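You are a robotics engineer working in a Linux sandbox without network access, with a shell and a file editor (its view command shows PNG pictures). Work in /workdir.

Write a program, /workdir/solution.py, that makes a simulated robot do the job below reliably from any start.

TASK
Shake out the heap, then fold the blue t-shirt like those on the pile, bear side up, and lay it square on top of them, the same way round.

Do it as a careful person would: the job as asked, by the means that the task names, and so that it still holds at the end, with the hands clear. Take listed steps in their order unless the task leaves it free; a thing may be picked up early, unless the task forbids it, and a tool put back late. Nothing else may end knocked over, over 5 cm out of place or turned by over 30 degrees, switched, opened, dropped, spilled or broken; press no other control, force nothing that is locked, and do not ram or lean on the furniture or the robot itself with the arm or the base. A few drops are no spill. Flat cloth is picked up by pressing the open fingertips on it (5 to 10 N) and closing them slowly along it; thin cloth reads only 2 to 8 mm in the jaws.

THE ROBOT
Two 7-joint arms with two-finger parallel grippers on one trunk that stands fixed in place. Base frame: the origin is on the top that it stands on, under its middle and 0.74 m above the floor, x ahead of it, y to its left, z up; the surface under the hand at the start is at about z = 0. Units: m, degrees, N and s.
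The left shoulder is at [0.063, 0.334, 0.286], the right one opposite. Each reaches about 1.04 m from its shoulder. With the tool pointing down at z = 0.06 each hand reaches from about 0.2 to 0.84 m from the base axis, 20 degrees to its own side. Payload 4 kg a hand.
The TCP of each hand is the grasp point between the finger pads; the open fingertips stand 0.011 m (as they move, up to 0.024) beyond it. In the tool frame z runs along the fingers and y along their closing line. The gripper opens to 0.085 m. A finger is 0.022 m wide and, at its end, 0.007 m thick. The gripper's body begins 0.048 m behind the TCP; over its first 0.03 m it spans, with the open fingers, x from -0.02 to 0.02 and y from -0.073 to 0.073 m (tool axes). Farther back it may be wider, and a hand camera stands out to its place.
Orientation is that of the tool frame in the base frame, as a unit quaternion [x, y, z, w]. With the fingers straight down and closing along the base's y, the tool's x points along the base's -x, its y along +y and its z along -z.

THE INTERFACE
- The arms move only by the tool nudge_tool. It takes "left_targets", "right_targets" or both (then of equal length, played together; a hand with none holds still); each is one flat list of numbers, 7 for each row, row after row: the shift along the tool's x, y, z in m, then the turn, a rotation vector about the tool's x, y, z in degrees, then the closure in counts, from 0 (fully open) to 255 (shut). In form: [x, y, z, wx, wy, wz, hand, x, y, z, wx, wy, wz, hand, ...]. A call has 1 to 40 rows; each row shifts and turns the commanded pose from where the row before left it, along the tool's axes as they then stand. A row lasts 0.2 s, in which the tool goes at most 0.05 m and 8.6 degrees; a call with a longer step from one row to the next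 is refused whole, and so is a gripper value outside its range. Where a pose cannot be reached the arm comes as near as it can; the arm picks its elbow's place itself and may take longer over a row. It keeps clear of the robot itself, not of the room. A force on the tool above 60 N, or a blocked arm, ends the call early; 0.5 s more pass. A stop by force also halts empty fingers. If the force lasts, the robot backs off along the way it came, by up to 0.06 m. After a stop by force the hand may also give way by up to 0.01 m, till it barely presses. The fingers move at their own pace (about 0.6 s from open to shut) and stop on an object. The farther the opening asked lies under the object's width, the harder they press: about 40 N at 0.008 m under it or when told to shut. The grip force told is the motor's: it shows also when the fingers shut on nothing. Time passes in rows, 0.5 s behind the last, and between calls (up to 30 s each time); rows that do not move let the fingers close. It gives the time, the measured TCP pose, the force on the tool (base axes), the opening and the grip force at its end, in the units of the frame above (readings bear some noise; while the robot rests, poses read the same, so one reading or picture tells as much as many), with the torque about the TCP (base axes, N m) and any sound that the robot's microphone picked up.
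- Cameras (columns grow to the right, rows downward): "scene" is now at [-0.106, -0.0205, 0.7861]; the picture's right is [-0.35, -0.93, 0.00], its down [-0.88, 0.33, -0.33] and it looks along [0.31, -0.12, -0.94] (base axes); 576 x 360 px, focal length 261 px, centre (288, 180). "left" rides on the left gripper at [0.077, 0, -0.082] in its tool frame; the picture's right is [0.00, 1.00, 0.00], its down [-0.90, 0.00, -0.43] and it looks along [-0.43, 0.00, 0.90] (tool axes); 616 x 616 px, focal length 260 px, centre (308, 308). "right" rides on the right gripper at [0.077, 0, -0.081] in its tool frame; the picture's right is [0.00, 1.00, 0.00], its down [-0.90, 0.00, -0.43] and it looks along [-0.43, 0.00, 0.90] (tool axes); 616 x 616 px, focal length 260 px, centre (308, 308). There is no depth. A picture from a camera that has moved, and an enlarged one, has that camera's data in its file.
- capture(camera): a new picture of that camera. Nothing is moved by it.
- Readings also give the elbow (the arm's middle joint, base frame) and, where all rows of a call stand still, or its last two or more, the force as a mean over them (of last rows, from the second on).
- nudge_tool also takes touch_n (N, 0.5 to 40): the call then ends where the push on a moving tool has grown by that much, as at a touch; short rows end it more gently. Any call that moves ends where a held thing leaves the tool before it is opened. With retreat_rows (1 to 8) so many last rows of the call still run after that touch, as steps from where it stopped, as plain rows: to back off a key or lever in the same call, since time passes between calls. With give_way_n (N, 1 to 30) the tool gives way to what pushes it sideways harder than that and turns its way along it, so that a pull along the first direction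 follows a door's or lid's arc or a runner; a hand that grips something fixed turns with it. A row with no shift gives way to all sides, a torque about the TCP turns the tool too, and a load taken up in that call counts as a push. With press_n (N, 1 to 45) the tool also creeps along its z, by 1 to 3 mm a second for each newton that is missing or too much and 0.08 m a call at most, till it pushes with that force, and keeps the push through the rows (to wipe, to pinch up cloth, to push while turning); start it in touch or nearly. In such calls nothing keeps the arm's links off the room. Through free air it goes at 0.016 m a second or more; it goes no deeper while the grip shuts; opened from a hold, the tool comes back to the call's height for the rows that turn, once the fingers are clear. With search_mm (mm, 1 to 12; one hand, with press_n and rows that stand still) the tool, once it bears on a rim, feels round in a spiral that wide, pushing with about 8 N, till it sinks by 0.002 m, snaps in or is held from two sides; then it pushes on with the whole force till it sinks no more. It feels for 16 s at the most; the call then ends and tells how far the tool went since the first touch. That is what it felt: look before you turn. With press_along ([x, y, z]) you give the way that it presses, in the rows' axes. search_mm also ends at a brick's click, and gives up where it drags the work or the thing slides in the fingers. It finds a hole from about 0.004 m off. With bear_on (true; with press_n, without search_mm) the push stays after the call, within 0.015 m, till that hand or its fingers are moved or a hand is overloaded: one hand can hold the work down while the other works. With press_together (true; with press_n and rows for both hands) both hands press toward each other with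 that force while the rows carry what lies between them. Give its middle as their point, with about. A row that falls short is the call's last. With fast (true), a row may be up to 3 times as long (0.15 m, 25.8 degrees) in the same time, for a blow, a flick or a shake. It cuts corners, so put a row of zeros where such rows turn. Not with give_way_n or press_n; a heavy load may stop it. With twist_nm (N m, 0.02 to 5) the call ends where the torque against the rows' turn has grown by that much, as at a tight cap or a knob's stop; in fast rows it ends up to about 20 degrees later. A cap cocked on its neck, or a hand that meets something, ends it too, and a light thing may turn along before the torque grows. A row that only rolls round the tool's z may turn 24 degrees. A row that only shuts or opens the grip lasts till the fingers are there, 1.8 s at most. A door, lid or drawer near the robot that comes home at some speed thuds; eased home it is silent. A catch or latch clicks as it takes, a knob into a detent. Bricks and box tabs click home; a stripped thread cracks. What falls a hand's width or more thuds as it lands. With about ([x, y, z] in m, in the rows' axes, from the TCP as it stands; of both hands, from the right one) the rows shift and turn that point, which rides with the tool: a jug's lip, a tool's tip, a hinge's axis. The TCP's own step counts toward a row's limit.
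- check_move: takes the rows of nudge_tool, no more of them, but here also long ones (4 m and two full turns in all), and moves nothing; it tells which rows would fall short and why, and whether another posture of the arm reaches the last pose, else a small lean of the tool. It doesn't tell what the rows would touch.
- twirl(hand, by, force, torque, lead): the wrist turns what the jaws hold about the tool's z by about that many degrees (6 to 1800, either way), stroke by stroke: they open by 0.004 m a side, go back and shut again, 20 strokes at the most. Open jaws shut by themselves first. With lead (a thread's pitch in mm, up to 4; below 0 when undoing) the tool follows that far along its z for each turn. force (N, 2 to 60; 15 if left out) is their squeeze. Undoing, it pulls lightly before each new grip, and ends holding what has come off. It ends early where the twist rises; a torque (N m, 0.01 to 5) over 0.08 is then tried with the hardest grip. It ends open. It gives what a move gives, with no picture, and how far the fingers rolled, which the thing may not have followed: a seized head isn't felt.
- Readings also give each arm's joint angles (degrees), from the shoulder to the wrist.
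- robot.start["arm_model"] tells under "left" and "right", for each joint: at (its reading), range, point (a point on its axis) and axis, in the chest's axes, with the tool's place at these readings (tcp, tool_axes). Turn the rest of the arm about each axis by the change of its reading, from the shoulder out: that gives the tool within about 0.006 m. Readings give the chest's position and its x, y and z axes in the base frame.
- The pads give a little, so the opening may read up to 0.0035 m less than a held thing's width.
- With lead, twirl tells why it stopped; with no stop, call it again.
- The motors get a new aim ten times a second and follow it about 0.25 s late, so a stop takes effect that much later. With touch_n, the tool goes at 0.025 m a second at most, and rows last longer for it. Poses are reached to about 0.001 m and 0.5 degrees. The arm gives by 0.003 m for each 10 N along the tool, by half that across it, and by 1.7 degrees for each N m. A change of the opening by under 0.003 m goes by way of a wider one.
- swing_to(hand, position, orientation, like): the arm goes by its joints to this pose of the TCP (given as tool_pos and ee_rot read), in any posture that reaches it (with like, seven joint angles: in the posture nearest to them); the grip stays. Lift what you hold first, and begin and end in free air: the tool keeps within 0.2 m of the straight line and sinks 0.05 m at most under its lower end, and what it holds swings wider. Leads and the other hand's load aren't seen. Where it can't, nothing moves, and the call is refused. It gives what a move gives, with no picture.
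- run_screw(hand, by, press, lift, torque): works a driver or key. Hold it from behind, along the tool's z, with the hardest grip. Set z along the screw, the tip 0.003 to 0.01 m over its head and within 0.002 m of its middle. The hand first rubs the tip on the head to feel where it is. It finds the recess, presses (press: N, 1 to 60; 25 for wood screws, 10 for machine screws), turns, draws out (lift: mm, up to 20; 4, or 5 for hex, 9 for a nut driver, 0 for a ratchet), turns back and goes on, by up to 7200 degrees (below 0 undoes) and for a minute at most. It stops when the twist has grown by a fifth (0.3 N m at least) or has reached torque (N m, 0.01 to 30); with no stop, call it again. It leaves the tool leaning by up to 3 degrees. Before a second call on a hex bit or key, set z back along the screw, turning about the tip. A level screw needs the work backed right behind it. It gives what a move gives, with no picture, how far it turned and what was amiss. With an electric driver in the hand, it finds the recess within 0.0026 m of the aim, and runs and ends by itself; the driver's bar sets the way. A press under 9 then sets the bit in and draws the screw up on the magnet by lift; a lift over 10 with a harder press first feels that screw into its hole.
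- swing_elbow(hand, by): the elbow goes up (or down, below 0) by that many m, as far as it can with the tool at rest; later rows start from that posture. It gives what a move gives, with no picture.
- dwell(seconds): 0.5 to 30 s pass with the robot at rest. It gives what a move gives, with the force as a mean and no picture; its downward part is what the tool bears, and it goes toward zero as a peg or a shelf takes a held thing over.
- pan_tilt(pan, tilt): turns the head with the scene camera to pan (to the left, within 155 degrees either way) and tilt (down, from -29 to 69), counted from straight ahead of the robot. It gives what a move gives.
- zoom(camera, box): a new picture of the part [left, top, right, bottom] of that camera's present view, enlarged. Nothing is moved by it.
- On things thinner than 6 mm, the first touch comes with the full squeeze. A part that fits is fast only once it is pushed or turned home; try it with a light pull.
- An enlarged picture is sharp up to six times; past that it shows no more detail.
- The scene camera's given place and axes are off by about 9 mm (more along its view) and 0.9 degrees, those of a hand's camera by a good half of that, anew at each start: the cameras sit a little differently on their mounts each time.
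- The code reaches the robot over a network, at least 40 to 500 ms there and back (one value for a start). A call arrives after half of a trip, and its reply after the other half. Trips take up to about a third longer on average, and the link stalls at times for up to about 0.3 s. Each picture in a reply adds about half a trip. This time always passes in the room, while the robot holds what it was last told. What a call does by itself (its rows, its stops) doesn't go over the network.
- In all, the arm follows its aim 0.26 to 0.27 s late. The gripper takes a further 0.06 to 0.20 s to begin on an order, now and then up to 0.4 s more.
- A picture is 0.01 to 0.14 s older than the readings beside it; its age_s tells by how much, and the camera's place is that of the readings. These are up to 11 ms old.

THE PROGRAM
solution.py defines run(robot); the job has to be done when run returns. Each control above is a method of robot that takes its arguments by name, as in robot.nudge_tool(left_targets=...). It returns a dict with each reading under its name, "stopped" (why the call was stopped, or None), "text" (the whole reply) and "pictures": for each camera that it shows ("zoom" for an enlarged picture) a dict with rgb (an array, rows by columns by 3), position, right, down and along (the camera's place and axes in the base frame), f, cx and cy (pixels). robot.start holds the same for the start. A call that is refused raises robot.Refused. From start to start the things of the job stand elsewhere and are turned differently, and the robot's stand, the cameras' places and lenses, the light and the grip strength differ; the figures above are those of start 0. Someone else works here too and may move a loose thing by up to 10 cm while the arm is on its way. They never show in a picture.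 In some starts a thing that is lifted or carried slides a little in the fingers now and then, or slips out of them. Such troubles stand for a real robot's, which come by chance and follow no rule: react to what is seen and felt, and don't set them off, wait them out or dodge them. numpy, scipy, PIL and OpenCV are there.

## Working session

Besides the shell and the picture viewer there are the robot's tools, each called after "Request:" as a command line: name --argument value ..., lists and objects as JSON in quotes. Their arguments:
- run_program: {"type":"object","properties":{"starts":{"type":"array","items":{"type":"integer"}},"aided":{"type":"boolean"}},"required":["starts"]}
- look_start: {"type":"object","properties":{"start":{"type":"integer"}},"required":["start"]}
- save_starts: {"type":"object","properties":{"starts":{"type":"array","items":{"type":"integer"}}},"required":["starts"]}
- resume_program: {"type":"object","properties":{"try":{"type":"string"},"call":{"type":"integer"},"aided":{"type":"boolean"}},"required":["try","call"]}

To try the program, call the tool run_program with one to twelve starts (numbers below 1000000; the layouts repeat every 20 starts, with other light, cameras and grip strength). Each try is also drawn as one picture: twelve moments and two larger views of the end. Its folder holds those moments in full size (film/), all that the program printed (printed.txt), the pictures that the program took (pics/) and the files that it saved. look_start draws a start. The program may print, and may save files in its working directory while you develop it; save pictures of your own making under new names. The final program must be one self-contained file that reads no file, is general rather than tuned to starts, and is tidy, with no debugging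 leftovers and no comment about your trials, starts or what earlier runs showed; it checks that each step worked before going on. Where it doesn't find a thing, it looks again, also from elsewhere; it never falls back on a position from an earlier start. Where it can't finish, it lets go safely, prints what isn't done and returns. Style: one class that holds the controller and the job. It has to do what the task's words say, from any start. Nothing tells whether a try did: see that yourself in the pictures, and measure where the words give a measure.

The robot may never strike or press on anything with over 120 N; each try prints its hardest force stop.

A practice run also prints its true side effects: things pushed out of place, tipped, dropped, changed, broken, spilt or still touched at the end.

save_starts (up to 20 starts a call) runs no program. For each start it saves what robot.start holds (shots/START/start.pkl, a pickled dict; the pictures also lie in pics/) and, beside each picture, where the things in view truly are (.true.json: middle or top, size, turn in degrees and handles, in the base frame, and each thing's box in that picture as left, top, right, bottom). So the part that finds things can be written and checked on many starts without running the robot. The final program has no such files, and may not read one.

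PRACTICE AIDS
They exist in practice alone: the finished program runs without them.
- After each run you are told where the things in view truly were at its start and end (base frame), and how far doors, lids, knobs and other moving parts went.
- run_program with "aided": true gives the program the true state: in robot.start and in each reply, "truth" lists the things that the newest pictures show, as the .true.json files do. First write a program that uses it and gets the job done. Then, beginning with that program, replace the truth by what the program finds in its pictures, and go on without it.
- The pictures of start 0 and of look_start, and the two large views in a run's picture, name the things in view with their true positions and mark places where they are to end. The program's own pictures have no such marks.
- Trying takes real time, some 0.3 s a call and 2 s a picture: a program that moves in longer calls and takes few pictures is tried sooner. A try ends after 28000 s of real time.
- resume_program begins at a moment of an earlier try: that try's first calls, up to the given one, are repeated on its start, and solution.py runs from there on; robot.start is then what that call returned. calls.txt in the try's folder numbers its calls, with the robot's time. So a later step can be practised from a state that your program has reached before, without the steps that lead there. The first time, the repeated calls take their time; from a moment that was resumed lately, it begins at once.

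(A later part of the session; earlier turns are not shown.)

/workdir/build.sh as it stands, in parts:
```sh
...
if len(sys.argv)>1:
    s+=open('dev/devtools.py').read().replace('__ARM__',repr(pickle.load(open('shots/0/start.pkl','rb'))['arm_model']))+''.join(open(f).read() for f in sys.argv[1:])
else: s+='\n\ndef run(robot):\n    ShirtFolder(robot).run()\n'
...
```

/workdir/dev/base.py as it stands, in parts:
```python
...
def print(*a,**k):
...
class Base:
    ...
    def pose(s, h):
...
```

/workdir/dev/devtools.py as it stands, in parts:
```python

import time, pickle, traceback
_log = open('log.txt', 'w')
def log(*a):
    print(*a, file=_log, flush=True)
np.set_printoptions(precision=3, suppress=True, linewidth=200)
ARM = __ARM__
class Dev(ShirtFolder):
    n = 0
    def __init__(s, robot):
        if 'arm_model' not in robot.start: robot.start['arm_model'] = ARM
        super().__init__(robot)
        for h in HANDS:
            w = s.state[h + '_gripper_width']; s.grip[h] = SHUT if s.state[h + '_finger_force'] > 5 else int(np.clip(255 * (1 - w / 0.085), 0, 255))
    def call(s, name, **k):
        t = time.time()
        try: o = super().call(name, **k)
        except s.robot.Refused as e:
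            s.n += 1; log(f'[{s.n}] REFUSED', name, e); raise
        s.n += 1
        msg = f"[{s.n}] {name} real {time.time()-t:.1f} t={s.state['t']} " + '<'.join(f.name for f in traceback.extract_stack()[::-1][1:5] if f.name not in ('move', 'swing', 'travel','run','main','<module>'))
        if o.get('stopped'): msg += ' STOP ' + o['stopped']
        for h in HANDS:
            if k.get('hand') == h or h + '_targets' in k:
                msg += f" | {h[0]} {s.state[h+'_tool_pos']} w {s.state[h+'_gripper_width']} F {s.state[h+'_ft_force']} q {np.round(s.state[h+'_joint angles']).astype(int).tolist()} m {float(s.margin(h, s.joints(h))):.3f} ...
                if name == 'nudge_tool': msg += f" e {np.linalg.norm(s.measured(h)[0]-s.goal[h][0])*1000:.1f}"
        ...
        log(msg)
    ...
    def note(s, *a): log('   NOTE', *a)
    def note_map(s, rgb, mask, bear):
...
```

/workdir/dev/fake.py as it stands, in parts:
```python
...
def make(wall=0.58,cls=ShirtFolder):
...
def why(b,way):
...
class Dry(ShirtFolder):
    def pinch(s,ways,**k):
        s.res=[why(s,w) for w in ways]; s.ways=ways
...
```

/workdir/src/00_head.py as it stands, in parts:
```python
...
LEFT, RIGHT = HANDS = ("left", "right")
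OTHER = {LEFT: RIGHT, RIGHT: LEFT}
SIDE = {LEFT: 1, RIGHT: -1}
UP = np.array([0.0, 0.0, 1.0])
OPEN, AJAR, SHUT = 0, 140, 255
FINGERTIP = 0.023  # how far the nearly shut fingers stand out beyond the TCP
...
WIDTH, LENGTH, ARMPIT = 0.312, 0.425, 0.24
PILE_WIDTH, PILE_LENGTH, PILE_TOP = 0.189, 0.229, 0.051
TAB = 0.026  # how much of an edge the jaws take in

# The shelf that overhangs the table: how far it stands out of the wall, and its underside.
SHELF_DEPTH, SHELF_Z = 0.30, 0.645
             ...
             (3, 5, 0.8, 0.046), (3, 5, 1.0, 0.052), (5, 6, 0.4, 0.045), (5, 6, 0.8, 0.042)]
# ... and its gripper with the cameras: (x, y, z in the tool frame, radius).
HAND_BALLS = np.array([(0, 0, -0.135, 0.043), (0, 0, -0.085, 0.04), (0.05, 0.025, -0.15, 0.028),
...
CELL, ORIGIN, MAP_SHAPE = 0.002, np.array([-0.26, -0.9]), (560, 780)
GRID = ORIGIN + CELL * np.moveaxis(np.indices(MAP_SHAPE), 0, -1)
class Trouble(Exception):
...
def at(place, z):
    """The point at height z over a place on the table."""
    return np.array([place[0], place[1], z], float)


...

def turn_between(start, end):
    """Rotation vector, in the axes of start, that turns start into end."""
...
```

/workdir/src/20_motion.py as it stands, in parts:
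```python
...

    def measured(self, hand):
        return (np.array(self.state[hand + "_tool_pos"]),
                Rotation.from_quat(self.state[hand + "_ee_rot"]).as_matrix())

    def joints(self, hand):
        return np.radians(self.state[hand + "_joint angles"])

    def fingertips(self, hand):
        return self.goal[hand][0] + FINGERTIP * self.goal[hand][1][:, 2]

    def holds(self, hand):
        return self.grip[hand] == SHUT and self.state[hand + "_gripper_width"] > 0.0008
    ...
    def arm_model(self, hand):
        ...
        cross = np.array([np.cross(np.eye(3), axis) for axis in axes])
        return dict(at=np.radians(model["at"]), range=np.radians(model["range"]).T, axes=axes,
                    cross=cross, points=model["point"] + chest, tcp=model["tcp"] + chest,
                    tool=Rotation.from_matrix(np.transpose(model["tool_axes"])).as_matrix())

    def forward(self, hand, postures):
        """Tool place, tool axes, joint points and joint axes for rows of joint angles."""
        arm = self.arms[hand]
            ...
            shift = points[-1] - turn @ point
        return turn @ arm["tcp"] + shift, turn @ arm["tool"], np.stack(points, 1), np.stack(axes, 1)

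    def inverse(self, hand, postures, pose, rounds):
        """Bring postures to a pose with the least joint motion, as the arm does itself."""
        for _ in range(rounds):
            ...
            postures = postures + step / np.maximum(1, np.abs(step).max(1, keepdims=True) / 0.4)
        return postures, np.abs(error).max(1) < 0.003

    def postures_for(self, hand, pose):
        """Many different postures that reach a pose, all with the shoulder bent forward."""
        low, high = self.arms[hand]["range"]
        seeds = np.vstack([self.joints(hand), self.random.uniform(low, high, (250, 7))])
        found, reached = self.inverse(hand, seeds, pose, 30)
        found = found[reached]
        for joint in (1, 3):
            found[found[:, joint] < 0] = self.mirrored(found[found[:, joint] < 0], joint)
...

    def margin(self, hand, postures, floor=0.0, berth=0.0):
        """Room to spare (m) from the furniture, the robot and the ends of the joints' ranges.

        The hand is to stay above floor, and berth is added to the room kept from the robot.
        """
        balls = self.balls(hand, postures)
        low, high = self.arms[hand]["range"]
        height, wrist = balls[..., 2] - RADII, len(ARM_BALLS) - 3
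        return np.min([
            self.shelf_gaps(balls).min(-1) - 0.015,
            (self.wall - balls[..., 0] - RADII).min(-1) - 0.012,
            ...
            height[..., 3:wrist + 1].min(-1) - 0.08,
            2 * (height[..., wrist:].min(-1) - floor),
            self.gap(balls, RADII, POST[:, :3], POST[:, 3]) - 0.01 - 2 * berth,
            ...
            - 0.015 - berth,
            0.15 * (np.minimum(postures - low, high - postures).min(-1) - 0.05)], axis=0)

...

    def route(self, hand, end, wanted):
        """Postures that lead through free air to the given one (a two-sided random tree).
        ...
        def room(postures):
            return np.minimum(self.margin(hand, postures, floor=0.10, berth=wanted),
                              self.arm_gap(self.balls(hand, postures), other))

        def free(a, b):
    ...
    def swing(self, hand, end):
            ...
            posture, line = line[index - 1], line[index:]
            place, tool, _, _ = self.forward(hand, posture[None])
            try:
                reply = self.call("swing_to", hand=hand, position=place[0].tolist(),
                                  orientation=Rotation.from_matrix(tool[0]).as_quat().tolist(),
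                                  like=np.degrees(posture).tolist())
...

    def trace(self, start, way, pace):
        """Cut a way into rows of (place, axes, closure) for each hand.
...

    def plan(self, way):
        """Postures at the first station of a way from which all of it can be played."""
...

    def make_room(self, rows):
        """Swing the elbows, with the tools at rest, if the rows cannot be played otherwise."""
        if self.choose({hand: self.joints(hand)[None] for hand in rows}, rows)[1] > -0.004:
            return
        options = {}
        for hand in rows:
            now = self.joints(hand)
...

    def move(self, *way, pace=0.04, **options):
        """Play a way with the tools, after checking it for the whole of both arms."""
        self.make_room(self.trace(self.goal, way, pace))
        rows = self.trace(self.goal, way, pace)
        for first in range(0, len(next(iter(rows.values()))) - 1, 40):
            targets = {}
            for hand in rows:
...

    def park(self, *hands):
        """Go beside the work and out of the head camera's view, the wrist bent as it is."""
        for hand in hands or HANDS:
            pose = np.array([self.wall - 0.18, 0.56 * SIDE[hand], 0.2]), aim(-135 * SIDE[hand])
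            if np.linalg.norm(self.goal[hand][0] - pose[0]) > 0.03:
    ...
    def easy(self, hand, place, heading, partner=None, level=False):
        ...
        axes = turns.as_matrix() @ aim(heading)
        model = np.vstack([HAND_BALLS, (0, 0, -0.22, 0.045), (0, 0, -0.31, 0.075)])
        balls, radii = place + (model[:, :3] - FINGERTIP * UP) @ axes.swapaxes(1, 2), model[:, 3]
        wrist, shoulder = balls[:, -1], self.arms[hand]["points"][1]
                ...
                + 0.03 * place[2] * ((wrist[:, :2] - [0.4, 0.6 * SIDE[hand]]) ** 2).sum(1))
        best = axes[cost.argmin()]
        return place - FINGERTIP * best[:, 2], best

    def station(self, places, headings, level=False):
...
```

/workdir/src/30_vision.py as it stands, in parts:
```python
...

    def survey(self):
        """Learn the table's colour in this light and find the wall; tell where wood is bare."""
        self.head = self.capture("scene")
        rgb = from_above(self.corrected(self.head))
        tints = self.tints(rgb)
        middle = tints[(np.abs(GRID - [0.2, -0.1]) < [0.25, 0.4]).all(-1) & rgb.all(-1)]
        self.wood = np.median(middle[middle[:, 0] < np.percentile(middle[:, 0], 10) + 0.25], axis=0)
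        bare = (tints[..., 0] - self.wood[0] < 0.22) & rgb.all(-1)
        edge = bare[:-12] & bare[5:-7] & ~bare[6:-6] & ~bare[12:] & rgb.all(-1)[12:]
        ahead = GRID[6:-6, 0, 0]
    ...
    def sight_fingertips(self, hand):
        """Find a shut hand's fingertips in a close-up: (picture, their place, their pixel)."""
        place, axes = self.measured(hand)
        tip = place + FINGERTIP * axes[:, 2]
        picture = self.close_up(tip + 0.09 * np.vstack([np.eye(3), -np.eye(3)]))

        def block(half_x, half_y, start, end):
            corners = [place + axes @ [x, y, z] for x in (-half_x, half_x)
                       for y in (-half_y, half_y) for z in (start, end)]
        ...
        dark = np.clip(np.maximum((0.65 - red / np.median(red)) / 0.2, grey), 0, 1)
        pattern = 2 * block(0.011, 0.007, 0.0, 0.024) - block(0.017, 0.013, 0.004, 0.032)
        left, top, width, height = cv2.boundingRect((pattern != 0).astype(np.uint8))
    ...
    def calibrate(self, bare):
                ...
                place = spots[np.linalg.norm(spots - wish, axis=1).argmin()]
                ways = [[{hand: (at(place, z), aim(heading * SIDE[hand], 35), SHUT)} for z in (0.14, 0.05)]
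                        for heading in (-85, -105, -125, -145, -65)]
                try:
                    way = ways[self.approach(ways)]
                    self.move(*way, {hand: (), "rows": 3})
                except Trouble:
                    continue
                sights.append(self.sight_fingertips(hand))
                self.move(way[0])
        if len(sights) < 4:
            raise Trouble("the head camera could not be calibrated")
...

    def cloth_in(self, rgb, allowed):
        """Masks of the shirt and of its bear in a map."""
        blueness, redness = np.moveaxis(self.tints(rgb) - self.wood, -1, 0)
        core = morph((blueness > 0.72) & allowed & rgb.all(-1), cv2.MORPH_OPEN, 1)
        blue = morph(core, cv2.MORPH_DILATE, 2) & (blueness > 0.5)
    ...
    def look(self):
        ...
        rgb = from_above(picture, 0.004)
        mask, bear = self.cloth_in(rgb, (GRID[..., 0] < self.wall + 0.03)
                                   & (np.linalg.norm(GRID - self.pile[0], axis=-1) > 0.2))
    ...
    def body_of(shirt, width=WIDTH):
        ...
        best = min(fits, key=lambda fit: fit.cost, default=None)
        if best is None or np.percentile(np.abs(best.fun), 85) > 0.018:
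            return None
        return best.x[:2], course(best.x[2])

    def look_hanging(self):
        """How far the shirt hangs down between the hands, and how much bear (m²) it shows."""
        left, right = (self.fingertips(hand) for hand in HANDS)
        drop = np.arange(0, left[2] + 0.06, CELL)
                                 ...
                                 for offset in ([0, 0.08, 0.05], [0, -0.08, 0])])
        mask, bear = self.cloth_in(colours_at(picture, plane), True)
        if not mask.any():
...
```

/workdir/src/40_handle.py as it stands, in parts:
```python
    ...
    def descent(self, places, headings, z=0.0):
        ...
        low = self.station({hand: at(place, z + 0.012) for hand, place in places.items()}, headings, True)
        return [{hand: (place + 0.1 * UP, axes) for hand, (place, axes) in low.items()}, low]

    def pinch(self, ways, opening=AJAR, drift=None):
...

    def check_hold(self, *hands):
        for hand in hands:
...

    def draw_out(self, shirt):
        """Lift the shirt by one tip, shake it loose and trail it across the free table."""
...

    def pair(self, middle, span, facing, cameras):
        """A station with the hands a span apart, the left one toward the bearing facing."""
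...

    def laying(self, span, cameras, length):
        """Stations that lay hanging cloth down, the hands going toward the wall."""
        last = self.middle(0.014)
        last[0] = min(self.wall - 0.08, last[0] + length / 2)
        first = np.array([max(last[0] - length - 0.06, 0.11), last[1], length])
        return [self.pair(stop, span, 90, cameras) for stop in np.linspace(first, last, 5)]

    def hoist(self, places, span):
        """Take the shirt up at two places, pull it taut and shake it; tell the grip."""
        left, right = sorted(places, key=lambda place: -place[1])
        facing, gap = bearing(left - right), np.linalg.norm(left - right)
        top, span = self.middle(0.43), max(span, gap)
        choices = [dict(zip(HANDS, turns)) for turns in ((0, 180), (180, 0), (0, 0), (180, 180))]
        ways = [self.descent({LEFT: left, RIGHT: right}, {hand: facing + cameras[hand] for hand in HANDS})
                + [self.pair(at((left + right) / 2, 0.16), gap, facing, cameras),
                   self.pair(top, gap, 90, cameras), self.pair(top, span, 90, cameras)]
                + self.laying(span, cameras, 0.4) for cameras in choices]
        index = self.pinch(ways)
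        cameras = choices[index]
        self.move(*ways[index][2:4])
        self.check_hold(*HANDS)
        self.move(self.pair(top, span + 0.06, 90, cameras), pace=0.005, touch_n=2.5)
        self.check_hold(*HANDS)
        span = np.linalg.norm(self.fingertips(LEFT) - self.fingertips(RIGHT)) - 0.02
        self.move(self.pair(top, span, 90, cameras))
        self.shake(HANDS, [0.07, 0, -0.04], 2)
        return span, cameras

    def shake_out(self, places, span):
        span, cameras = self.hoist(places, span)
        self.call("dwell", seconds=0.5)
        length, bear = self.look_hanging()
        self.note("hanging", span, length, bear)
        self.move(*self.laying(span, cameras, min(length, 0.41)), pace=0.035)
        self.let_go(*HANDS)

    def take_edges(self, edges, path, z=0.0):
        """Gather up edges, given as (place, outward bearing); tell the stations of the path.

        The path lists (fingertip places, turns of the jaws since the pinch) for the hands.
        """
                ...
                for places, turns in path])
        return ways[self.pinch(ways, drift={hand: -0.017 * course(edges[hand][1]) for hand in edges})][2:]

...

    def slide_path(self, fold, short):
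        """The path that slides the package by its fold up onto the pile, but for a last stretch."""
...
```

```bash
cd /workdir && python3 - <<'E'
import re
p='src/30_vision.py'; s=open(p).read()
s=s.replace('''    def survey(self):
        """Learn the table's colour in this light and find the wall; tell where wood is bare."""
        self.head = self.capture("scene")
        rgb = from_above(self.corrected(self.head))
        tints = self.tints(rgb)
        middle = tints[(np.abs(GRID - [0.2, -0.1]) < [0.25, 0.4]).all(-1) & rgb.all(-1)]
        self.wood = np.median(middle[middle[:, 0] < np.percentile(middle[:, 0], 10) + 0.25], axis=0)
        bare = (tints[..., 0] - self.wood[0] < 0.22) & rgb.all(-1)
''','''    def wood_in(self, rgb, place):
        """The tints of the table round a place, as this camera sees them in this light."""
        tints = self.tints(rgb)[(np.linalg.norm(GRID - place, axis=-1) < 0.33) & rgb.all(-1)]
        return np.median(tints[tints[:, 0] < np.percentile(tints[:, 0], 10) + 0.25], axis=0)

    def survey(self):
        """Learn the table's colour and find the wall; tell where the wood is bare."""
        self.head = self.capture("scene")
        rgb = from_above(self.corrected(self.head))
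        self.wood = self.wood_in(rgb, (0.2, -0.1))
        bare = (self.tints(rgb)[..., 0] - self.wood[0] < 0.22) & rgb.all(-1)
''')
s=s.replace('''    def cloth_in(self, rgb, allowed):
        """Masks of the shirt and of its bear in a map."""
        blueness, redness = np.moveaxis(self.tints(rgb) - self.wood, -1, 0)
        core = morph((blueness > 0.72)''','''    def cloth_in(self, rgb, wood, allowed):
        """Masks of the largest piece of blue cloth and of its bear in a map."""
        blueness, redness = np.moveaxis(self.tints(rgb) - wood, -1, 0)
        core = morph((blueness > 0.77)''')
s=s.replace("self.cloth_in(rgb, (GRID[..., 0] < self.wall + 0.03)","self.cloth_in(rgb, self.wood, (GRID[..., 0] < self.wall + 0.03)")
s=s.replace("self.cloth_in(colours_at(picture, plane), True)","self.cloth_in(colours_at(picture, plane), self.wood, True)")
s=s.replace('''        if best is None or np.percentile(np.abs(best.fun), 85) > 0.018:
            return None
        return best.x[:2], course(best.x[2])
''','''        if best is None:
            return None
        body = best.x[:2], course(best.x[2])
        along, across = within(body, GRID)
        inside = (along > 0.012) & (along < 0.19) & (np.abs(across) < width / 2 - 0.015)
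        beside = (along < 0.17) & ((along < -0.015) | (np.abs(across) > width / 2 + 0.02))
        return body if ((inside & ~mask) | (beside & mask)).sum() * CELL ** 2 < 0.002 else None
''')
s=s.rstrip('\n')+'''

    def look_down(self, place, z):
        """Map the folded cloth round a place, at height z, with the right hand's camera."""
        ways = [[{RIGHT: (at(place - 0.11 * course(heading), height), aim(heading, 30), OPEN)}]
                for height in (0.29, 0.24) for heading in (180, 150, -150, 120, -120, 90, -90)]
        self.move(*ways[self.approach(ways)], {RIGHT: (), "rows": 2})
        rgb = from_above(self.capture(RIGHT), z)
        mask, bear = self.cloth_in(rgb, self.wood_in(rgb, place + [0.08, 0.12]),
                                   np.linalg.norm(GRID - place, axis=-1) < 0.3)
        self.note_map(rgb, mask, bear)
        if mask.sum() * CELL ** 2 < 0.02 or bear.sum() * CELL ** 2 < 0.002:
            return None
        middle, size, angle = cv2.minAreaRect(outline_of(morph(mask, cv2.MORPH_OPEN, 8)).astype(np.float32))
        quarters = round(wrap(bearing(middle - GRID[bear].mean(0)) - angle) / 90)
        return dict(mask=mask, bear=bear, frame=(np.array(middle), course(angle + 90 * quarters)),
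                    size=np.roll(size, quarters))

    def find_pile(self):
        """Measure the pile's middle and the way to its collar, from straight above it."""
        places = [np.array([self.wall - back, -0.57]) for back in (0.5, 0.3, 0.68)]
        for place in ([self.pile[0]] if self.pile else []) + places:
            for _ in range(3):
                seen = self.look_down(place, PILE_TOP)
                if seen is None:
                    break
                moved, place = np.linalg.norm(seen["frame"][0] - place), seen["frame"][0]
                self.note("pile", place, bearing(seen["frame"][1]), seen["size"])
                if moved < 0.04 and np.abs(seen["size"] - [PILE_LENGTH, PILE_WIDTH]).max() < 0.035:
                    self.pile = seen["frame"]
                    return
        raise Trouble("the pile is not to be seen")

'''
open(p,'w').write(s)

p='src/40_handle.py'; s=open(p).read()
a=s.index('    def laying('); z=s.index('    def take_edges(')
s=s[:a]+'''    def laying(self, span, cameras, length):
        """Stations that lay hanging cloth down, the hands going toward the wall."""
        last = self.middle(0.014)
        last[0] = min(self.wall - 0.06, last[0] + length / 2)
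        first = np.array([max(last[0] - length - 0.08, 0.11), last[1], length + 0.02])
        return [self.pair(stop, span, 90, cameras) for stop in np.linspace(first, last, 5)]

    def turning(self, span, cameras, way_round):
        """Stations that lay hanging cloth down so far turned that the hands can change places."""
        return [self.pair(self.middle(z) + [0, y, 0], span, 90 + way_round * turn, cameras)
                for y, z, turn in ((-0.15, 0.42, 30), (-0.08, 0.3, 60), (0.04, 0.16, 90), (0.2, 0.014, 105))]

    def hoist(self, places, reach):
        """Take the shirt up at two places, pull it taut and shake it; tell the grip."""
        left, right = sorted(places, key=lambda place: -place[1])
        facing, gap = bearing(left - right), np.linalg.norm(left - right)
        low, top, reach = at((left + right) / 2, 0.16), self.middle(HANG), max(reach, gap + 0.02)
        choices = [dict(zip(HANDS, turns)) for turns in ((0, 180), (180, 0), (0, 0), (180, 180))]
        ways = [self.descent({LEFT: left, RIGHT: right}, {hand: facing + cameras[hand] for hand in HANDS})
                + [self.pair(stop, gap, turned, cameras)
                   for stop, turned in zip(np.linspace(low, top, 3), np.linspace(facing, 90, 3))]
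                + [self.pair(top, reach, 90, cameras)]
                + self.laying(reach - 0.05, cameras, 0.41 if reach < 0.4 else 0.33) for cameras in choices]
        index = self.pinch(ways)
        cameras = choices[index]
        self.move(*ways[index][2:5])
        self.check_hold(*HANDS)
        self.move(ways[index][5], pace=0.005, touch_n=2.5)
        self.check_hold(*HANDS)
        span = np.linalg.norm(self.fingertips(LEFT) - self.fingertips(RIGHT)) - 0.02
        self.move(self.pair(top, span, 90, cameras))
        self.shake(HANDS, [0.07, 0, -0.04], 2)
        return span, cameras

    def shake_out(self, places, by_hem):
        """Shake the shirt out between both hands and lay it down; tell where the hands left it."""
        span, cameras = self.hoist(places, WIDTH + 0.03 if by_hem else 0.53)
        self.call("dwell", seconds=0.5)
        length, bear = self.look_hanging()
        self.note("hanging", span, length, bear)
        ways = [self.laying(span, cameras, 0.42 if by_hem else min(length, 0.4))]
        if by_hem and bear > 0.001:
            ways = [self.turning(span, cameras, way_round) for way_round in (1, -1)] + ways
        self.move(*next((way for way in ways if self.room_for(way) > -0.004), ways[0]), pace=0.035)
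        left_at = [self.fingertips(hand)[:2] for hand in HANDS]
        self.let_go(*HANDS)
        return left_at

'''+s[z:]
s=s[:s.index('    def slide_path(')]
open(p,'w').write(s)

p='src/20_motion.py'; s=open(p).read()
s=s.replace('''    def make_room(self, rows):
        """Swing the elbows, with the tools at rest, if the rows cannot be played otherwise."""
        if self.choose({hand: self.joints(hand)[None] for hand in rows}, rows)[1] > -0.004:
            return
        options = {}
''','''    def room_for(self, way):
        rows = self.trace(self.goal, way, 0.04)
        return self.choose({hand: self.joints(hand)[None] for hand in rows}, rows)[1]

    def make_room(self, way):
        """Swing the elbows, with the tools at rest, if a way cannot be played otherwise."""
        if self.room_for(way) > -0.004:
            return
        rows, options = self.trace(self.goal, way, 0.04), {}
''').replace("self.make_room(self.trace(self.goal, way, pace))","self.make_room(way)")
open(p,'w').write(s)
p='src/00_head.py'; s=open(p).read()
s=s.replace('''TAB = 0.026  # how much of an edge the jaws take in
''','''TAB = 0.026  # how much of an edge the jaws take in
HANG = 0.44  # the height from which the shirt hangs clear of the table
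''')
open(p,'w').write(s)
E
./build.sh; cat > dev/t.py <<'E'
import sys; sys.path.insert(0,'/workdir/dev')
from fake import *
for wall in (0.572,0.622,0.722):
    b=make(wall); top=b.middle(HANG); print('wall',wall)
    for cams in ((0,180),(180,0),(0,0),(180,180)):
        c=dict(zip(HANDS,cams))
        def up(left,right):
            left,right=np.array(left),np.array(right); facing,gap=bearing(left-right),np.linalg.norm(left-right); low=at((left+right)/2,0.16)
            return b.descent({LEFT:left,RIGHT:right},{h:facing+c[h] for h in HANDS})+[b.pair(s,gap,t,c) for s,t in zip(np.linspace(low,top,3),np.linspace(facing,90,3))]
        x=min(wall-0.06,top[0]+0.16)-0.29
        B=up((x,0.08),(x,-0.2))
        print(cams,'B+lay',why(b,B+b.laying(0.27,c,0.42)))
        m=top[:2]+[0,0.2]
        for w in (1,-1):
            o=0.138*course(90+w*105+180)
            print('    turn',w,why(b,B+b.turning(0.27,c,w)),'| pick',why(b,up(m+o,m-o)+b.laying(0.27,c,0.42)))
        R=up((top[0],0.17),(top[0],-0.29))
        print('    rope',why(b,R+[b.pair(top,0.53,90,c)]+b.laying(0.47,c,0.33)))
E
python3 dev/t.py
```

```text
wall 0.572
(0, 180) B+lay -0.004 r:joint3@5/41=-0.004
    turn 1 -0.004 r:joint3@5/43=-0.004 | pick 0.006
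    turn -1 -0.004 r:joint3@5/42=-0.004 | pick 0.006
    rope -0.009 r:own0@24/38=-0.009 r:joint4@24/38=-0.008
(180, 0) B+lay -0.004 l:shelf7@1/40=0.005 r:joint3@5/40=-0.004
    turn 1 -0.025 l:shelf7@37/42=-0.023 r:shelf7@5/42=-0.025 r:joint6@35/42=-0.023 | pick 0.006
    turn -1 -0.029 l:shelf7@0/41=0.005 r:shelf7@35/41=0.003 r:low4@10/41=-0.004 r:joint6@40/41=-0.029 | pick -0.001 l:low4@14/50=-0.001 l:joint3@6/50=0.001
    rope 0.006
(0, 0) B+lay -0.004 r:shelf7@0/41=0.000 r:joint3@5/41=-0.004
    turn 1 -0.030 l:joint6@18/42=0.002 r:shelf7@5/42=-0.030 r:joint3@4/42=-0.007 | pick 0.006
    turn -1 -0.031 r:shelf7@36/42=-0.002 r:low4@10/42=-0.002 r:joint6@41/42=-0.031 | pick 0.006
    rope 0.006
(180, 180) B+lay -0.004 r:joint3@5/40=-0.004
    turn 1 -0.004 r:joint3@5/43=-0.004 | pick 0.014
    turn -1 -0.004 l:shelf7@1/41=0.001 r:own0@0/41=0.005 r:joint3@5/41=-0.004 | pick -0.013 l:low4@14/50=-0.013 l:joint3@6/50=0.001 r:joint4@33/50=-0.012
    rope -0.010 r:own0@24/38=-0.009 r:joint4@24/38=-0.010
wall 0.622
(0, 180) B+lay 0.008
    turn 1 0.004 l:joint6@17/43=0.004 r:low4@42/43=0.005 | pick 0.006
    turn -1 0.007 | pick 0.006
    rope 0.008
(180, 0) B+lay 0.012
    turn 1 -0.006 l:shelf10@22/41=-0.003 r:shelf7@4/41=-0.006 | pick 0.018
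    turn -1 -0.011 l:shelf7@23/41=-0.009 r:shelf7@34/41=-0.011 r:joint2@17/41=-0.001 | pick 0.017
    rope 0.025
(0, 0) B+lay 0.012
    turn 1 0.002 l:joint6@17/43=0.002 r:shelf7@1/43=0.002 r:low4@40/43=0.005 | pick 0.006
    turn -1 -0.034 r:shelf7@4/42=-0.034 | pick 0.016
    rope 0.025
(180, 180) B+lay 0.008
    turn 1 0.008 | pick 0.021
    turn -1 0.007 | pick 0.006
    rope 0.008
wall 0.722
(0, 180) B+lay 0.014
    turn 1 0.014 | pick 0.027
    turn -1 0.014 | pick 0.022
    rope 0.028
(180, 0) B+lay 0.016
    turn 1 0.016 | pick 0.031
    turn -1 0.016 | pick 0.022
    rope 0.028
(0, 0) B+lay 0.016
    turn 1 0.016 | pick 0.030
    turn -1 0.016 | pick 0.022
    rope 0.028
(180, 180) B+lay 0.014
    turn 1 0.014 | pick 0.029
    turn -1 0.014 | pick 0.022
    rope 0.028
```

```bash
cd /workdir && cp -r src /tmp/src_old && python3 - <<'E'
p='src/00_head.py'; s=open(p).read()
a=s.index('# ... and its gripper'); z=s.index('RADII =')
s=s[:a]+'''# ... and its gripper with the cameras: (x, y, z from the fingertips in tool axes, radius).
HAND_BALLS = np.array([(0, 0, -0.158, 0.043), (0, 0, -0.108, 0.04), (0.05, 0.025, -0.173, 0.028),
                       (0.05, -0.025, -0.173, 0.028), (0.08, 0, -0.115, 0.026),
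                       (-0.052, 0, -0.138, 0.026), (0, 0.03, -0.078, 0.026),
                       (0, -0.03, -0.078, 0.026), (0, 0, -0.035, 0.016)])
'''+s[z:]
s=s.replace('''def turn_between(start, end):''','''def rotation(vectors):
    """Rotation matrices for an array of rotation vectors."""
    turns = Rotation.from_rotvec(np.reshape(vectors, (-1, 3)))
    return turns.as_matrix().reshape(*np.shape(vectors), 3)


def turn_between(start, end):''')
open(p,'w').write(s)

p='src/20_motion.py'; s=open(p).read()
a=s.index('    def measured('); z=s.index('    def holds(')
s=s[:a]+'''    def measured(self, hand):
        """A hand's pose. Here and throughout, that is its fingertips' place and its tool axes."""
        axes = Rotation.from_quat(self.state[hand + "_ee_rot"]).as_matrix()
        return self.state[hand + "_tool_pos"] + FINGERTIP * axes[:, 2], axes

    def joints(self, hand):
        return np.radians(self.state[hand + "_joint angles"])

'''+s[z:]
s=s.replace('''        return dict(at=np.radians(model["at"]), range=np.radians(model["range"]).T, axes=axes,
                    cross=cross, points=model["point"] + chest, tcp=model["tcp"] + chest,
                    tool=Rotation.from_matrix(np.transpose(model["tool_axes"])).as_matrix())
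''','''        tool = Rotation.from_matrix(np.transpose(model["tool_axes"])).as_matrix()
        return dict(at=np.radians(model["at"]), range=np.radians(model["range"]).T, axes=axes,
                    cross=cross, points=model["point"] + chest, tool=tool,
                    tip=model["tcp"] + chest + FINGERTIP * tool[:, 2])
''').replace('arm["tcp"]','arm["tip"]').replace('"""Tool place, tool axes,','"""Fingertips, tool axes,')
s=s.replace('''        return postures, np.abs(error).max(1) < 0.003
''','''        return postures, np.abs(error).max(1)
''').replace('''        found, reached = self.inverse(hand, seeds, pose, 30)
        found = found[reached]
''','''        found, miss = self.inverse(hand, seeds, pose, 30)
        found = found[miss < 0.003]
''').replace('"""Bring postures to a pose with the least joint motion, as the arm does itself."""','"""Bring postures to a pose with the least joint motion, as the arm does; tell the miss."""')
s=s.replace('''    def margin(self, hand, postures, floor=0.0, berth=0.0):
        """Room to spare (m) from the furniture, the robot and the ends of the joints' ranges.
''','''    def margins(self, hand, postures, balls, floor=0.0, berth=0.0):
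        """Room to spare (m) from each of the furniture, the robot and the joints' limits.
''').replace('''        balls = self.balls(hand, postures)
        low, high = self.arms[hand]["range"]
        height''','''        low, high = self.arms[hand]["range"]
        height''').replace("        return np.min([\n            self.shelf_gaps","        return np.array([\n            self.shelf_gaps").replace("- 0.05)], axis=0)","- 0.05)])").replace("2 * (height[..., wrist:].min(-1) - floor),","2 * (height[..., wrist:].min(-1) - floor) + 0.02,")
s=s.replace('''            return np.minimum(self.margin(hand, postures, floor=0.10, berth=wanted),
                              self.arm_gap(self.balls(hand, postures), other))
''','''            balls = self.balls(hand, postures)
            return np.minimum(self.margins(hand, postures, balls, 0.11, wanted).min(0),
                              self.arm_gap(balls, other))
''')
s=s.replace('''            place, tool, _, _ = self.forward(hand, posture[None])
            try:
                reply = self.call("swing_to", hand=hand, position=place[0].tolist(),
                                  orientation=Rotation.from_matrix(tool[0]).as_quat().tolist(),''','''            (place,), (tool,), _, _ = self.forward(hand, posture[None])
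            try:
                reply = self.call("swing_to", hand=hand,
                                  position=(place - FINGERTIP * tool[:, 2]).tolist(),
                                  orientation=Rotation.from_matrix(tool).as_quat().tolist(),''')
a=s.index('    def trace('); z=s.index('    def park(')
s=s[:a]+'''    def spell_out(self, way):
        """Fill in a way, which is a list of stations {hand: (place, axes, closure)}.

        What is None or left out stays as it was. A station may also give its "pace", its
        least number of "rows", and how "stiff" the tools are against being leaned for room.
        """
        last = {hand: (*self.goal[hand], self.grip[hand])
                for hand in HANDS if any(hand in station for station in way)}
        full = []
        for station in way:
            last = {hand: tuple(old if new is None else new for old, new in
                                itertools.zip_longest(last[hand], station.get(hand, ())))
                    for hand in last}
            full.append({**station, **last})
        return full

    @staticmethod
    def row_counts(way, pace):
        return [max(b.get("rows", 1), *(1 + int(max(
            np.linalg.norm(b[hand][0] - a[hand][0]) / b.get("pace", pace),
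            np.linalg.norm(turn_between(a[hand][1], b[hand][1])) / np.radians(8)))
            for hand in HANDS if hand in b)) for a, b in zip(way, way[1:])]

    @staticmethod
    def rows_between(stations, counts):
        """Cut the legs between one hand's stations into so many rows each."""
        rows = [stations[0]]
        for a, b, count in zip(stations, stations[1:], counts):
            turn = turn_between(a[1], b[1])
            rows += [(a[0] + share * (b[0] - a[0]), a[1] @ rotation(share * turn),
                      a[2] + share * (b[2] - a[2])) for share in np.arange(1, count + 1) / count]
        return rows

    def rehearse(self, hand, postures, way, leans=None):
        """Play a way from several postures, each with its own leans of the tool at the stations.

        Tell the postures passed, their balls and their margins, indexed [..., row, posture].
        """
        stations = [station[hand] for station in way]
        if leans is not None:
            stations = [(place, rotation(leans[:, k]) @ axes, grip)
                        for k, (place, axes, grip) in enumerate(stations)]
        postures = self.inverse(hand, postures, stations[0], 4)[0]
        passed, strain = [], []
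        for row in self.rows_between(stations, self.row_counts(way, 0.045)):
            before, (postures, miss) = postures, self.inverse(hand, postures, row, 3)
            passed.append(postures)
            strain.append(np.maximum(8 * miss, 0.1 * np.abs(postures - before).max(1)))
        passed = np.array(passed)
        balls = self.balls(hand, passed)
        return passed, balls, np.vstack([self.margins(hand, passed, balls), [0.06 - np.array(strain)]])

    def refine(self, way, postures, under_way):
        """Lean the tools along a way till the arms have room: (least room, way, first postures).

        Unless the hands are under way already, the first station and the elbows may change too.
        """
        hands = list(postures)
        still = {hand: self.balls(hand, self.joints(hand)) for hand in HANDS}
        stiff = np.array([station.get("stiff", (1, 1, 1)) for station in way])
        free = np.ones((len(hands), len(way) + 1, 3), bool)
        free[:, -1, 1:], free[:, -1, 0], free[:, 0] = False, not under_way, not under_way
        swivels = {}
        for index, hand in enumerate(hands):
            legs = np.diff([station[hand][0] for station in way], axis=0)
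            free[index, 1:-1] = np.linalg.norm(legs, axis=1, keepdims=True) > 0.005
            (place,), _, (points,), (axes,) = self.forward(hand, postures[hand][None])
            swivels[hand] = np.linalg.svd(np.c_[np.cross(axes, place - points), axes])[0][:, -1]

        def judge(trials):
            values = np.zeros((len(trials), *free.shape))
            values[:, free] = trials
            balls, rooms, costs, results = dict(still), [], [], {}
            for index, hand in enumerate(hands):
                leans = values[:, index, :-1].cumsum(1)
                start = postures[hand] + values[:, index, -1, :1] * swivels[hand]
                passed, balls[hand], margins = self.rehearse(hand, start, way, leans)
                own = np.einsum("nki,kij->nkj", leans, [station[hand][1] for station in way])
                straight = np.maximum([0.25, 0.6] - np.abs(passed[0][:, [1, 5]]), 0)
                costs += [0.015 * stiff * own, 0.015 * values[:, index], straight * (not under_way)]
                rooms.append(margins)
                results[hand] = leans, passed[0]
            rooms = np.vstack(rooms + [[self.arm_gap(*balls.values())]])[:, int(under_way):].T
            costs.append(np.maximum(0.03 - rooms, 0) ** 1.5 * 8)
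            return np.hstack([cost.reshape(len(trials), -1) for cost in costs]), rooms.min((1, 2)), results

        best, pick = np.zeros(free.sum()), 0
        costs, room, results = judge(best[None])
        for _ in range(10 * bool(len(best))):
            if room[pick] > (0.008 if under_way else 0.018):
                break
            cost = costs[pick]
            slope = (judge(best + 0.02 * np.eye(len(best)))[0] - cost) / 0.02
            steps = [np.linalg.solve(slope @ slope.T + damping * np.eye(len(best)), slope @ cost)
                     for damping in np.geomspace(1e-4, 30, 9)]
            trials = best - [step / max(1, np.abs(step).max() / 0.6) for step in steps + [0 * best]]
            costs, room, results = judge(trials)
            pick = (costs ** 2).sum(1).argmin()
            best = trials[pick]
            if costs[pick] @ costs[pick] > 0.98 * cost @ cost:
                break
        way = [dict(station, **{hand: (station[hand][0], rotation(leans[pick, k]) @ station[hand][1],
                                       station[hand][2]) for hand, (leans, _) in results.items()})
               for k, station in enumerate(way)]
        return room[pick], way, {hand: first[pick] for hand, (_, first) in results.items()}

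    def openings(self, way):
        """The most promising sets of postures to begin a way from, each with its cost."""
        picks = {}
        for hand in HANDS:
            now = self.joints(hand)
            if hand not in way[0]:
                picks[hand] = [(0.0, self.balls(hand, now), {})]
                continue
            options = self.postures_for(hand, way[0][hand])
            if not len(options):
                return []
            _, balls, margins = self.rehearse(hand, options, way)
            costs = ((np.maximum(0.02 - margins, 0) ** 2).sum((0, 1))
                     + 0.0003 * np.abs(options - now).max(1))
            picks[hand] = [(costs[k], balls[:, k], {hand: options[k]}) for k in np.argsort(costs)[:8]]
        pairs = [(left[0] + right[0] + (np.maximum(0.02 - self.arm_gap(left[1], right[1]), 0) ** 2).sum(),
                  {**left[2], **right[2]}) for left in picks[LEFT] for right in picks[RIGHT]]
        return sorted(pairs, key=lambda pair: pair[0])[:9:4]

    def plan(self, ways):
        """Of ways that serve alike, one that has room: (index, refined way, first postures)."""
        ways = [self.spell_out(way) for way in ways]
        starts = [(cost * (1 + rank), index, postures) for index, way in enumerate(ways)
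                  for rank, (cost, postures) in enumerate(self.openings(way))]
        most, best = 0.0, None
        for _, index, postures in sorted(starts, key=lambda start: start[0])[:6]:
            room, way, postures = self.refine(ways[index], postures, False)
            if room > most:
                most, best = room, (index, way, postures)
            if room > 0.012:
                break
        if best is None:
            raise Trouble("the arms have no room for the next move")
        return best

    def approach(self, ways):
        """Bring the empty hands to the start of one of the ways; tell its index and stations."""
        index, way, postures = self.plan(ways)
        order = sorted(postures, reverse=True, key=lambda hand: self.arm_gap(
            self.balls(hand, postures[hand]), self.balls(OTHER[hand], self.joints(OTHER[hand]))))
        for hand in order:
            self.travel(hand, postures[hand])
            wanted, real = self.forward(hand, np.array([postures[hand], self.joints(hand)]))[2][:, 3]
            if abs(wanted[2] - real[2]) > max(0.008, 0.4 * np.linalg.norm(wanted - real)):
                self.call("swing_elbow", hand=hand, by=float(wanted[2] - real[2]))
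        return index, [dict(station, **{hand: station[hand][:2] for hand in postures}) for station in way]

    def move(self, *way, pace=0.04, **options):
        """Play a way with the tools, after checking it for the whole of both arms."""
        way = self.spell_out([{}, *way])
        hands = [hand for hand in HANDS if hand in way[0]]
        room, way, _ = self.refine(way, {hand: self.joints(hand) for hand in hands}, True)
        if room < -0.01:
            raise Trouble("the arms have no room to go on")
        counts = self.row_counts(way, pace)
        rows = {hand: self.rows_between([station[hand] for station in way], counts) for hand in hands}
        for first in range(0, sum(counts), 40):
            targets = {}
            for hand in hands:
                part = rows[hand][first:first + 41]
                targets[hand + "_targets"] = [
                    float(number) for a, b in zip(part, part[1:]) for number in
                    (*(b[0] - a[0] - FINGERTIP * (b[1] - a[1])[:, 2]) @ a[1],
                     *np.degrees(turn_between(a[1], b[1])), round(b[2]))]
                self.goal[hand], self.grip[hand] = part[-1][:2], round(part[-1][2])
            stopped = self.call("nudge_tool", **targets, **options)["stopped"]
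            astray = [hand for hand in hands
                      if np.linalg.norm(self.measured(hand)[0] - self.goal[hand][0]) > 0.012]
            feeling = "press_n" in options or "touch_n" in options
            for hand in hands if stopped or feeling else astray:
                self.goal[hand] = self.measured(hand)
            if stopped and "touch_n" in options:
                return
            if stopped or (astray and not feeling):
                raise Trouble(stopped or f"the {astray[0]} hand fell short")

'''+s[z:]
s=s.replace("0.56 * SIDE[hand], 0.2])","0.56 * SIDE[hand], 0.18])")
s=s.replace("(0, 0, -0.22, 0.045), (0, 0, -0.31, 0.075)","(0, 0, -0.243, 0.045), (0, 0, -0.333, 0.075)").replace("(model[:, :3] - FINGERTIP * UP) @","model[:, :3] @").replace('''        best = axes[cost.argmin()]
        return place - FINGERTIP * best[:, 2], best
''','''        return place, axes[cost.argmin()]
''')
open(p,'w').write(s)

p='src/30_vision.py'; s=open(p).read()
s=s.replace('''        place, axes = self.measured(hand)
        tip = place + FINGERTIP * axes[:, 2]
''','''        tip, axes = self.measured(hand)
''').replace("corners = [place + axes @","corners = [tip + axes @").replace("2 * block(0.011, 0.007, 0.0, 0.024) - block(0.017, 0.013, 0.004, 0.032)","2 * block(0.011, 0.007, -0.023, 0.001) - block(0.017, 0.013, -0.019, 0.009)")
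s=s.replace('''                ways = [[{hand: (at(place, z), aim(heading * SIDE[hand], 35), SHUT)} for z in (0.14, 0.05)]
                        for heading in (-85, -105, -125, -145, -65)]
                try:
                    way = ways[self.approach(ways)]
                    self.move(*way, {hand: (), "rows": 3})
''','''                ways = [[{hand: (at(place, z), aim(heading * SIDE[hand], 35)), "stiff": (2, 2, 2)}
                         for z in (0.125, 0.03)] for heading in (-85, -110)]
                try:
                    high, low = self.approach(ways)[1]
                    self.move({hand: (*high[hand], SHUT)}, low, {"rows": 3})
''').replace("                self.move(way[0])\n","                self.move(high)\n")
s=s.replace('''        ways = [[{RIGHT: (at(place - 0.11 * course(heading), height), aim(heading, 30), OPEN)}]
                for height in (0.29, 0.24) for heading in (180, 150, -150, 120, -120, 90, -90)]
        self.move(*ways[self.approach(ways)], {RIGHT: (), "rows": 2})
''','''        self.approach([[{RIGHT: (at(place - 0.09 * course(heading), 0.26), aim(heading, 30)),
                         "stiff": (3, 3, 1)}] for heading in (120, 150, 180, 210, 240)])
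        self.move({RIGHT: (None, None, OPEN)}, {"rows": 3})
''')
open(p,'w').write(s)

p='src/40_handle.py'; s=open(p).read()
s=s.replace('''for hand, (place, axes) in low.items()}, low]''','''for hand, (place, axes) in low.items()},
                dict(low, stiff=(30, 2, 30))]''')
a=s.index('    def pinch('); z=s.index('    def check_hold(')
s=s[:a]+'''    def pinch(self, ways, drift=None):
        """Pinch the cloth where one of the ways comes down; tell its index and further stations.

        A hand with a drift moves by it as the jaws close, so that one finger can stay put.
        """
        index, (high, low, *further) = self.approach(ways)
        hands = [hand for hand in HANDS if hand in low]
        self.move({hand: (*high[hand], AJAR) for hand in hands}, low)
        shut = {hand: (low[hand][0] + at((drift or {}).get(hand, (0, 0)), 0), None, SHUT) for hand in hands}
        self.move({"rows": 2}, dict(shut, rows=5, stiff=(30, 30, 30)), {}, press_n=6)
        self.check_hold(*hands)
        return index, further

'''+s[z:]
a=s.index('    def draw_out('); z=s.index('    def pair(')
s=s[:a]+'''    def draw_out(self, place, inward):
        """Lift the shirt at one place, shake it loose and trail it across the free table."""
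        ways = []
        for hand, heading in itertools.product(HANDS, (inward, inward + 180)):
            carry = {hand: min((90, -90), key=lambda h: abs(wrap(h - heading)))}
            stops = [self.middle(z) + [0.02, SIDE[hand] * y, 0] for y, z in
                     ((0, 0.32), (-0.04, 0.48), (-0.2, 0.46), (0, 0.25), (0.2, 0.05), (0.25, 0.02))]
            ways.append(self.descent({hand: place}, {hand: heading})
                        + [self.station({hand: at(place, 0.16)}, {hand: heading})]
                        + [self.station({hand: stop}, carry) for stop in stops])
        index, way = self.pinch(ways)
        hand = HANDS[index // 2]
        self.move(*way[:3])
        self.shake([hand], [0, 0, -0.1], 2)
        self.move(dict(way[3], pace=0.02), *way[4:])
        self.let_go(hand)

'''+s[z:]
s=s.replace('''        index = self.pinch(ways)
        cameras = choices[index]
        self.move(*ways[index][2:5])
        self.check_hold(*HANDS)
        self.move(ways[index][5], pace=0.005, touch_n=2.5)
        self.check_hold(*HANDS)
        span = np.linalg.norm(self.fingertips(LEFT) - self.fingertips(RIGHT)) - 0.02
        self.move(self.pair(top, span, 90, cameras))
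''','''        index, way = self.pinch(ways)
        cameras = choices[index]
        self.move(*way[:3])
        self.check_hold(*HANDS)
        self.move(way[3], pace=0.005, touch_n=2.5)
        self.check_hold(*HANDS)
        span = np.linalg.norm(self.goal[LEFT][0] - self.goal[RIGHT][0]) - 0.02
        self.move({hand: (top + [0, SIDE[hand] * span / 2, 0],) for hand in HANDS})
''').replace("self.fingertips(hand)[:2]","self.goal[hand][0][:2]")
s=s.replace('''        ways = [self.laying(span, cameras, 0.42 if by_hem else min(length, 0.4))]
        if by_hem and bear > 0.001:
            ways = [self.turning(span, cameras, way_round) for way_round in (1, -1)] + ways
        self.move(*next((way for way in ways if self.room_for(way) > -0.004), ways[0]), pace=0.035)
''','''        way = self.laying(span, cameras, 0.42 if by_hem else min(length, 0.4))
        if by_hem and bear > 0.001:
            way = max((self.turning(span, cameras, way_round) for way_round in (1, -1)),
                      key=lambda option: self.from_here(option)[0])
        self.move(*way, pace=0.035)
''')
s=s.replace("return ways[self.pinch(ways, drift={hand: -0.017 * course(edges[hand][1]) for hand in edges})][2:]","return self.pinch(ways, {hand: -0.017 * course(edges[hand][1]) for hand in edges})[1]")
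open(p,'w').write(s)

p='src/20_motion.py'; s=open(p).read()
s=s.replace('''    def move(self, *way, pace=0.04, **options):
        """Play a way with the tools, after checking it for the whole of both arms."""
        way = self.spell_out([{}, *way])
        hands = [hand for hand in HANDS if hand in way[0]]
        room, way, _ = self.refine(way, {hand: self.joints(hand) for hand in hands}, True)
''','''    def from_here(self, way):
        way = self.spell_out([{}, *way])
        return self.refine(way, {hand: self.joints(hand) for hand in HANDS if hand in way[0]}, True)

    def move(self, *way, pace=0.04, **options):
        """Play a way with the tools, after checking it for the whole of both arms."""
        room, way, hands = self.from_here(way)
''')
open(p,'w').write(s)
p='src/30_vision.py'; s=open(p).read()
s=s.replace("(self.fingertips(hand) for hand in HANDS)","(self.goal[hand][0] for hand in HANDS)")
open(p,'w').write(s)

p='dev/devtools.py'; s=open(p).read()
s=s.replace("float(s.margin(h, s.joints(h)))","float(s.margins(h, s.joints(h), s.balls(h, s.joints(h))).min())")
a=s.index('    def plan(s'); z=s.index('    def route(')
s=s[:a]+'''    def refine(s, way, p, u):
        t = time.process_time(); r = super().refine(way, p, u)
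        d = max(np.degrees(np.linalg.norm(turn_between(a[h][1], b[h][1]))) for a, b in zip(way, r[1]) for h in p)
        if d > 1 or r[0] < 0.008: log(f'   plan room {r[0]:.3f} under way {u} lean {d:.0f} cpu {time.process_time()-t:.2f}')
        return r
'''+s[z:]
open(p,'w').write(s)
p='dev/fake.py'; s=open(p).read()
s=s[:s.index('def why')]+'''import time
NAMES='shelf wall side back low floor post own joint strain'.split()
def why(b,ways):
    t=time.time()
    try: i,way,post=b.plan(ways)
    except Trouble: return 'NONE %.1fs'%(time.time()-t)
    out=[];B={};room=1
    for h in post:
        P,B[h],m=b.rehearse(h,post[h][None],way); room=min(room,m.min())
        k,r,_=np.unravel_index(m.argmin(),m.shape)
        d=[round(np.degrees(np.linalg.norm(turn_between(a[h][1],c[h][1])))) for a,c in zip(ways[i],way)]
        out.append(f'{h[0]}:{NAMES[k]}@{r}/{len(P)}={m.min():.3f} {d}'.replace(', ',','))
    if len(B)==2: g=b.arm_gap(*B.values()).min(); out.append(f'arms {g:.3f}'); room=min(room,g)
    return f'{room:.3f} #{i} {time.time()-t:.1f}s '+' '.join(out)
class Stop(Exception): pass
class Dry(ShirtFolder):
    def approach(s,ways): s.ways=ways; raise Stop(why(s,ways))
def dry(f,*a,**k):
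    try: f(*a,**k)
    except Stop as e: return str(e)
'''
open(p,'w').write(s)
E
./build.sh; cat > dev/t.py <<'E'
import sys; sys.path.insert(0,'/workdir/dev')
from fake import *
for wall in (0.572,0.622,0.722):
    b=make(wall,Dry); top=b.middle(HANG); print('wall',wall); A=np.array
    x=min(wall-0.06,top[0]+0.16)-0.29
    print('heap',dry(b.draw_out,A((wall-0.47,-0.11)),200))
    print('B',dry(b.hoist,[A((x,0.08)),A((x,-0.2))],0.34))
    print('D',dry(b.hoist,[A((wall-0.055,0.08)),A((wall-0.055,-0.2))],0.34))
    m=top[:2]+[0,0.2]
    for w in (1,-1):
        o=0.138*course(90+w*105+180)
        print('pick',w,dry(b.hoist,[m+o,m-o],0.34))
    print('rope',dry(b.hoist,[A((top[0],0.17)),A((top[0],-0.29))],0.53))
    print('C',dry(b.hoist,[A((x+0.02,0.06)),A((x+0.29,-0.27))],0.53))
    print('C2',dry(b.hoist,[A((x+0.02,-0.18)),A((x+0.29,0.15))],0.53))
    print('view',dry(b.look_down,A((wall-0.55,-0.56)),0.05))
E
OMP_NUM_THREADS=1 python3 dev/t.py
```

```text
wall 0.572
heap 0.025 #0 0.6s l:wall@4/41=0.025 [5,7,8,8,2,1,1,1,0]
B 0.021 #1 1.5s l:joint@3/43=0.021 [1,1,6,3,1,0,0,0,0,0,1] r:shelf@16/43=0.023 [7,15,16,4,3,1,1,0,0,0,1] arms 0.023
D NONE 6.7s
pick 1 0.022 #3 1.4s l:shelf@44/47=0.025 [2,2,0,0,0,0,0,0,0,1,1] r:joint@29/47=0.022 [0,0,2,1,1,2,8,3,4,4,2] arms 0.066
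pick -1 0.022 #2 1.5s l:joint@4/49=0.022 [3,7,7,3,1,1,0,0,1,1,3] r:wall@3/49=0.027 [2,2,3,1,0,0,0,0,0,0,1] arms 0.022
rope 0.013 #1 2.1s l:wall@38/39=0.030 [0,0,0,0,0,0,0,0,0,0,0] r:own@24/39=0.013 [0,0,1,2,5,10,24,12,4,2,2] arms 0.214
C 0.013 #1 2.3s l:joint@5/41=0.029 [0,0,1,0,0,0,0,0,0,0,0] r:own@27/41=0.013 [5,6,2,1,6,16,22,13,5,2,2] arms 0.166
C2 0.012 #2 3.3s l:wall@3/44=0.020 [8,8,11,15,10,2,13,8,5,3,2] r:own@29/44=0.012 [4,0,5,6,7,10,22,9,4,3,3] arms 0.062
view 0.024 #0 0.2s r:joint@0/1=0.024 [3]
wall 0.622
heap 0.027 #0 0.6s l:shelf@21/42=0.027 [0,0,0,0,0,0,0,0,0]
B 0.023 #1 1.4s l:joint@5/42=0.029 [0,1,1,1,0,0,0,0,0,0,1] r:joint@4/42=0.023 [1,7,7,3,1,1,1,0,0,0,1] arms 0.033
D NONE 8.4s
pick 1 0.023 #3 1.4s l:wall@3/47=0.027 [2,2,1,0,0,0,0,0,0,0,1] r:joint@30/47=0.023 [0,0,2,1,0,2,6,3,3,3,2] arms 0.066
pick -1 0.025 #2 1.4s l:joint@5/48=0.025 [1,4,4,2,1,0,0,0,0,0,1] r:wall@3/48=0.027 [2,2,2,1,1,1,1,0,0,0,1] arms 0.043
rope 0.022 #1 0.9s l:wall@35/36=0.029 [0,0,0,0,0,0,0,0,0,0,0] r:shelf@0/36=0.022 [0,0,0,0,0,0,0,0,0,0,0] arms 0.252
C 0.022 #1 1.0s l:shelf@0/39=0.024 [0,0,0,0,0,0,0,0,0,0,0] r:wall@0/39=0.022 [0,0,0,0,0,0,0,0,0,0,0] arms 0.180
C2 0.022 #1 1.0s l:wall@0/41=0.022 [0,0,0,0,0,0,0,0,0,0,0] r:shelf@24/41=0.024 [0,0,0,0,0,0,0,0,0,0,0] arms 0.156
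view 0.025 #0 0.2s r:joint@0/1=0.025 [2]
wall 0.722
heap 0.027 #0 0.5s l:shelf@22/43=0.027 [0,0,0,0,0,0,0,0,0]
B 0.024 #1 1.3s l:joint@4/41=0.028 [1,2,1,0,0,0,0,1,1,1,1] r:joint@4/41=0.024 [1,6,4,2,1,0,0,0,0,0,0] arms 0.050
D NONE 8.2s
pick 1 0.020 #1 1.3s l:wall@46/47=0.035 [0,0,0,0,0,0,0,0,0,0,0] r:shelf@9/47=0.020 [1,3,5,4,4,3,3,3,3,2,2] arms 0.097
pick -1 0.026 #1 1.4s l:joint@6/48=0.026 [2,2,9,6,4,4,9,4,2,1,1] r:shelf@25/48=0.034 [0,0,0,0,0,0,0,0,0,0,0] arms 0.040
rope 0.021 #1 1.1s l:shelf@3/36=0.021 [6,2,2,1,0,1,2,3,5,9,10] r:shelf@18/36=0.030 [0,0,0,0,0,1,1,0,0,0,0] arms 0.256
C 0.021 #1 1.0s l:shelf@38/40=0.021 [0,0,0,0,0,0,0,0,0,0,0] r:shelf@15/40=0.027 [0,0,0,0,0,0,0,0,0,0,0] arms 0.212
C2 0.020 #1 1.0s l:shelf@15/39=0.031 [0,0,0,0,0,0,0,0,0,0,0] r:shelf@38/39=0.020 [0,0,0,0,0,0,0,0,0,0,0] arms 0.200
view 0.025 #0 0.2s r:joint@0/1=0.025 [3]
```

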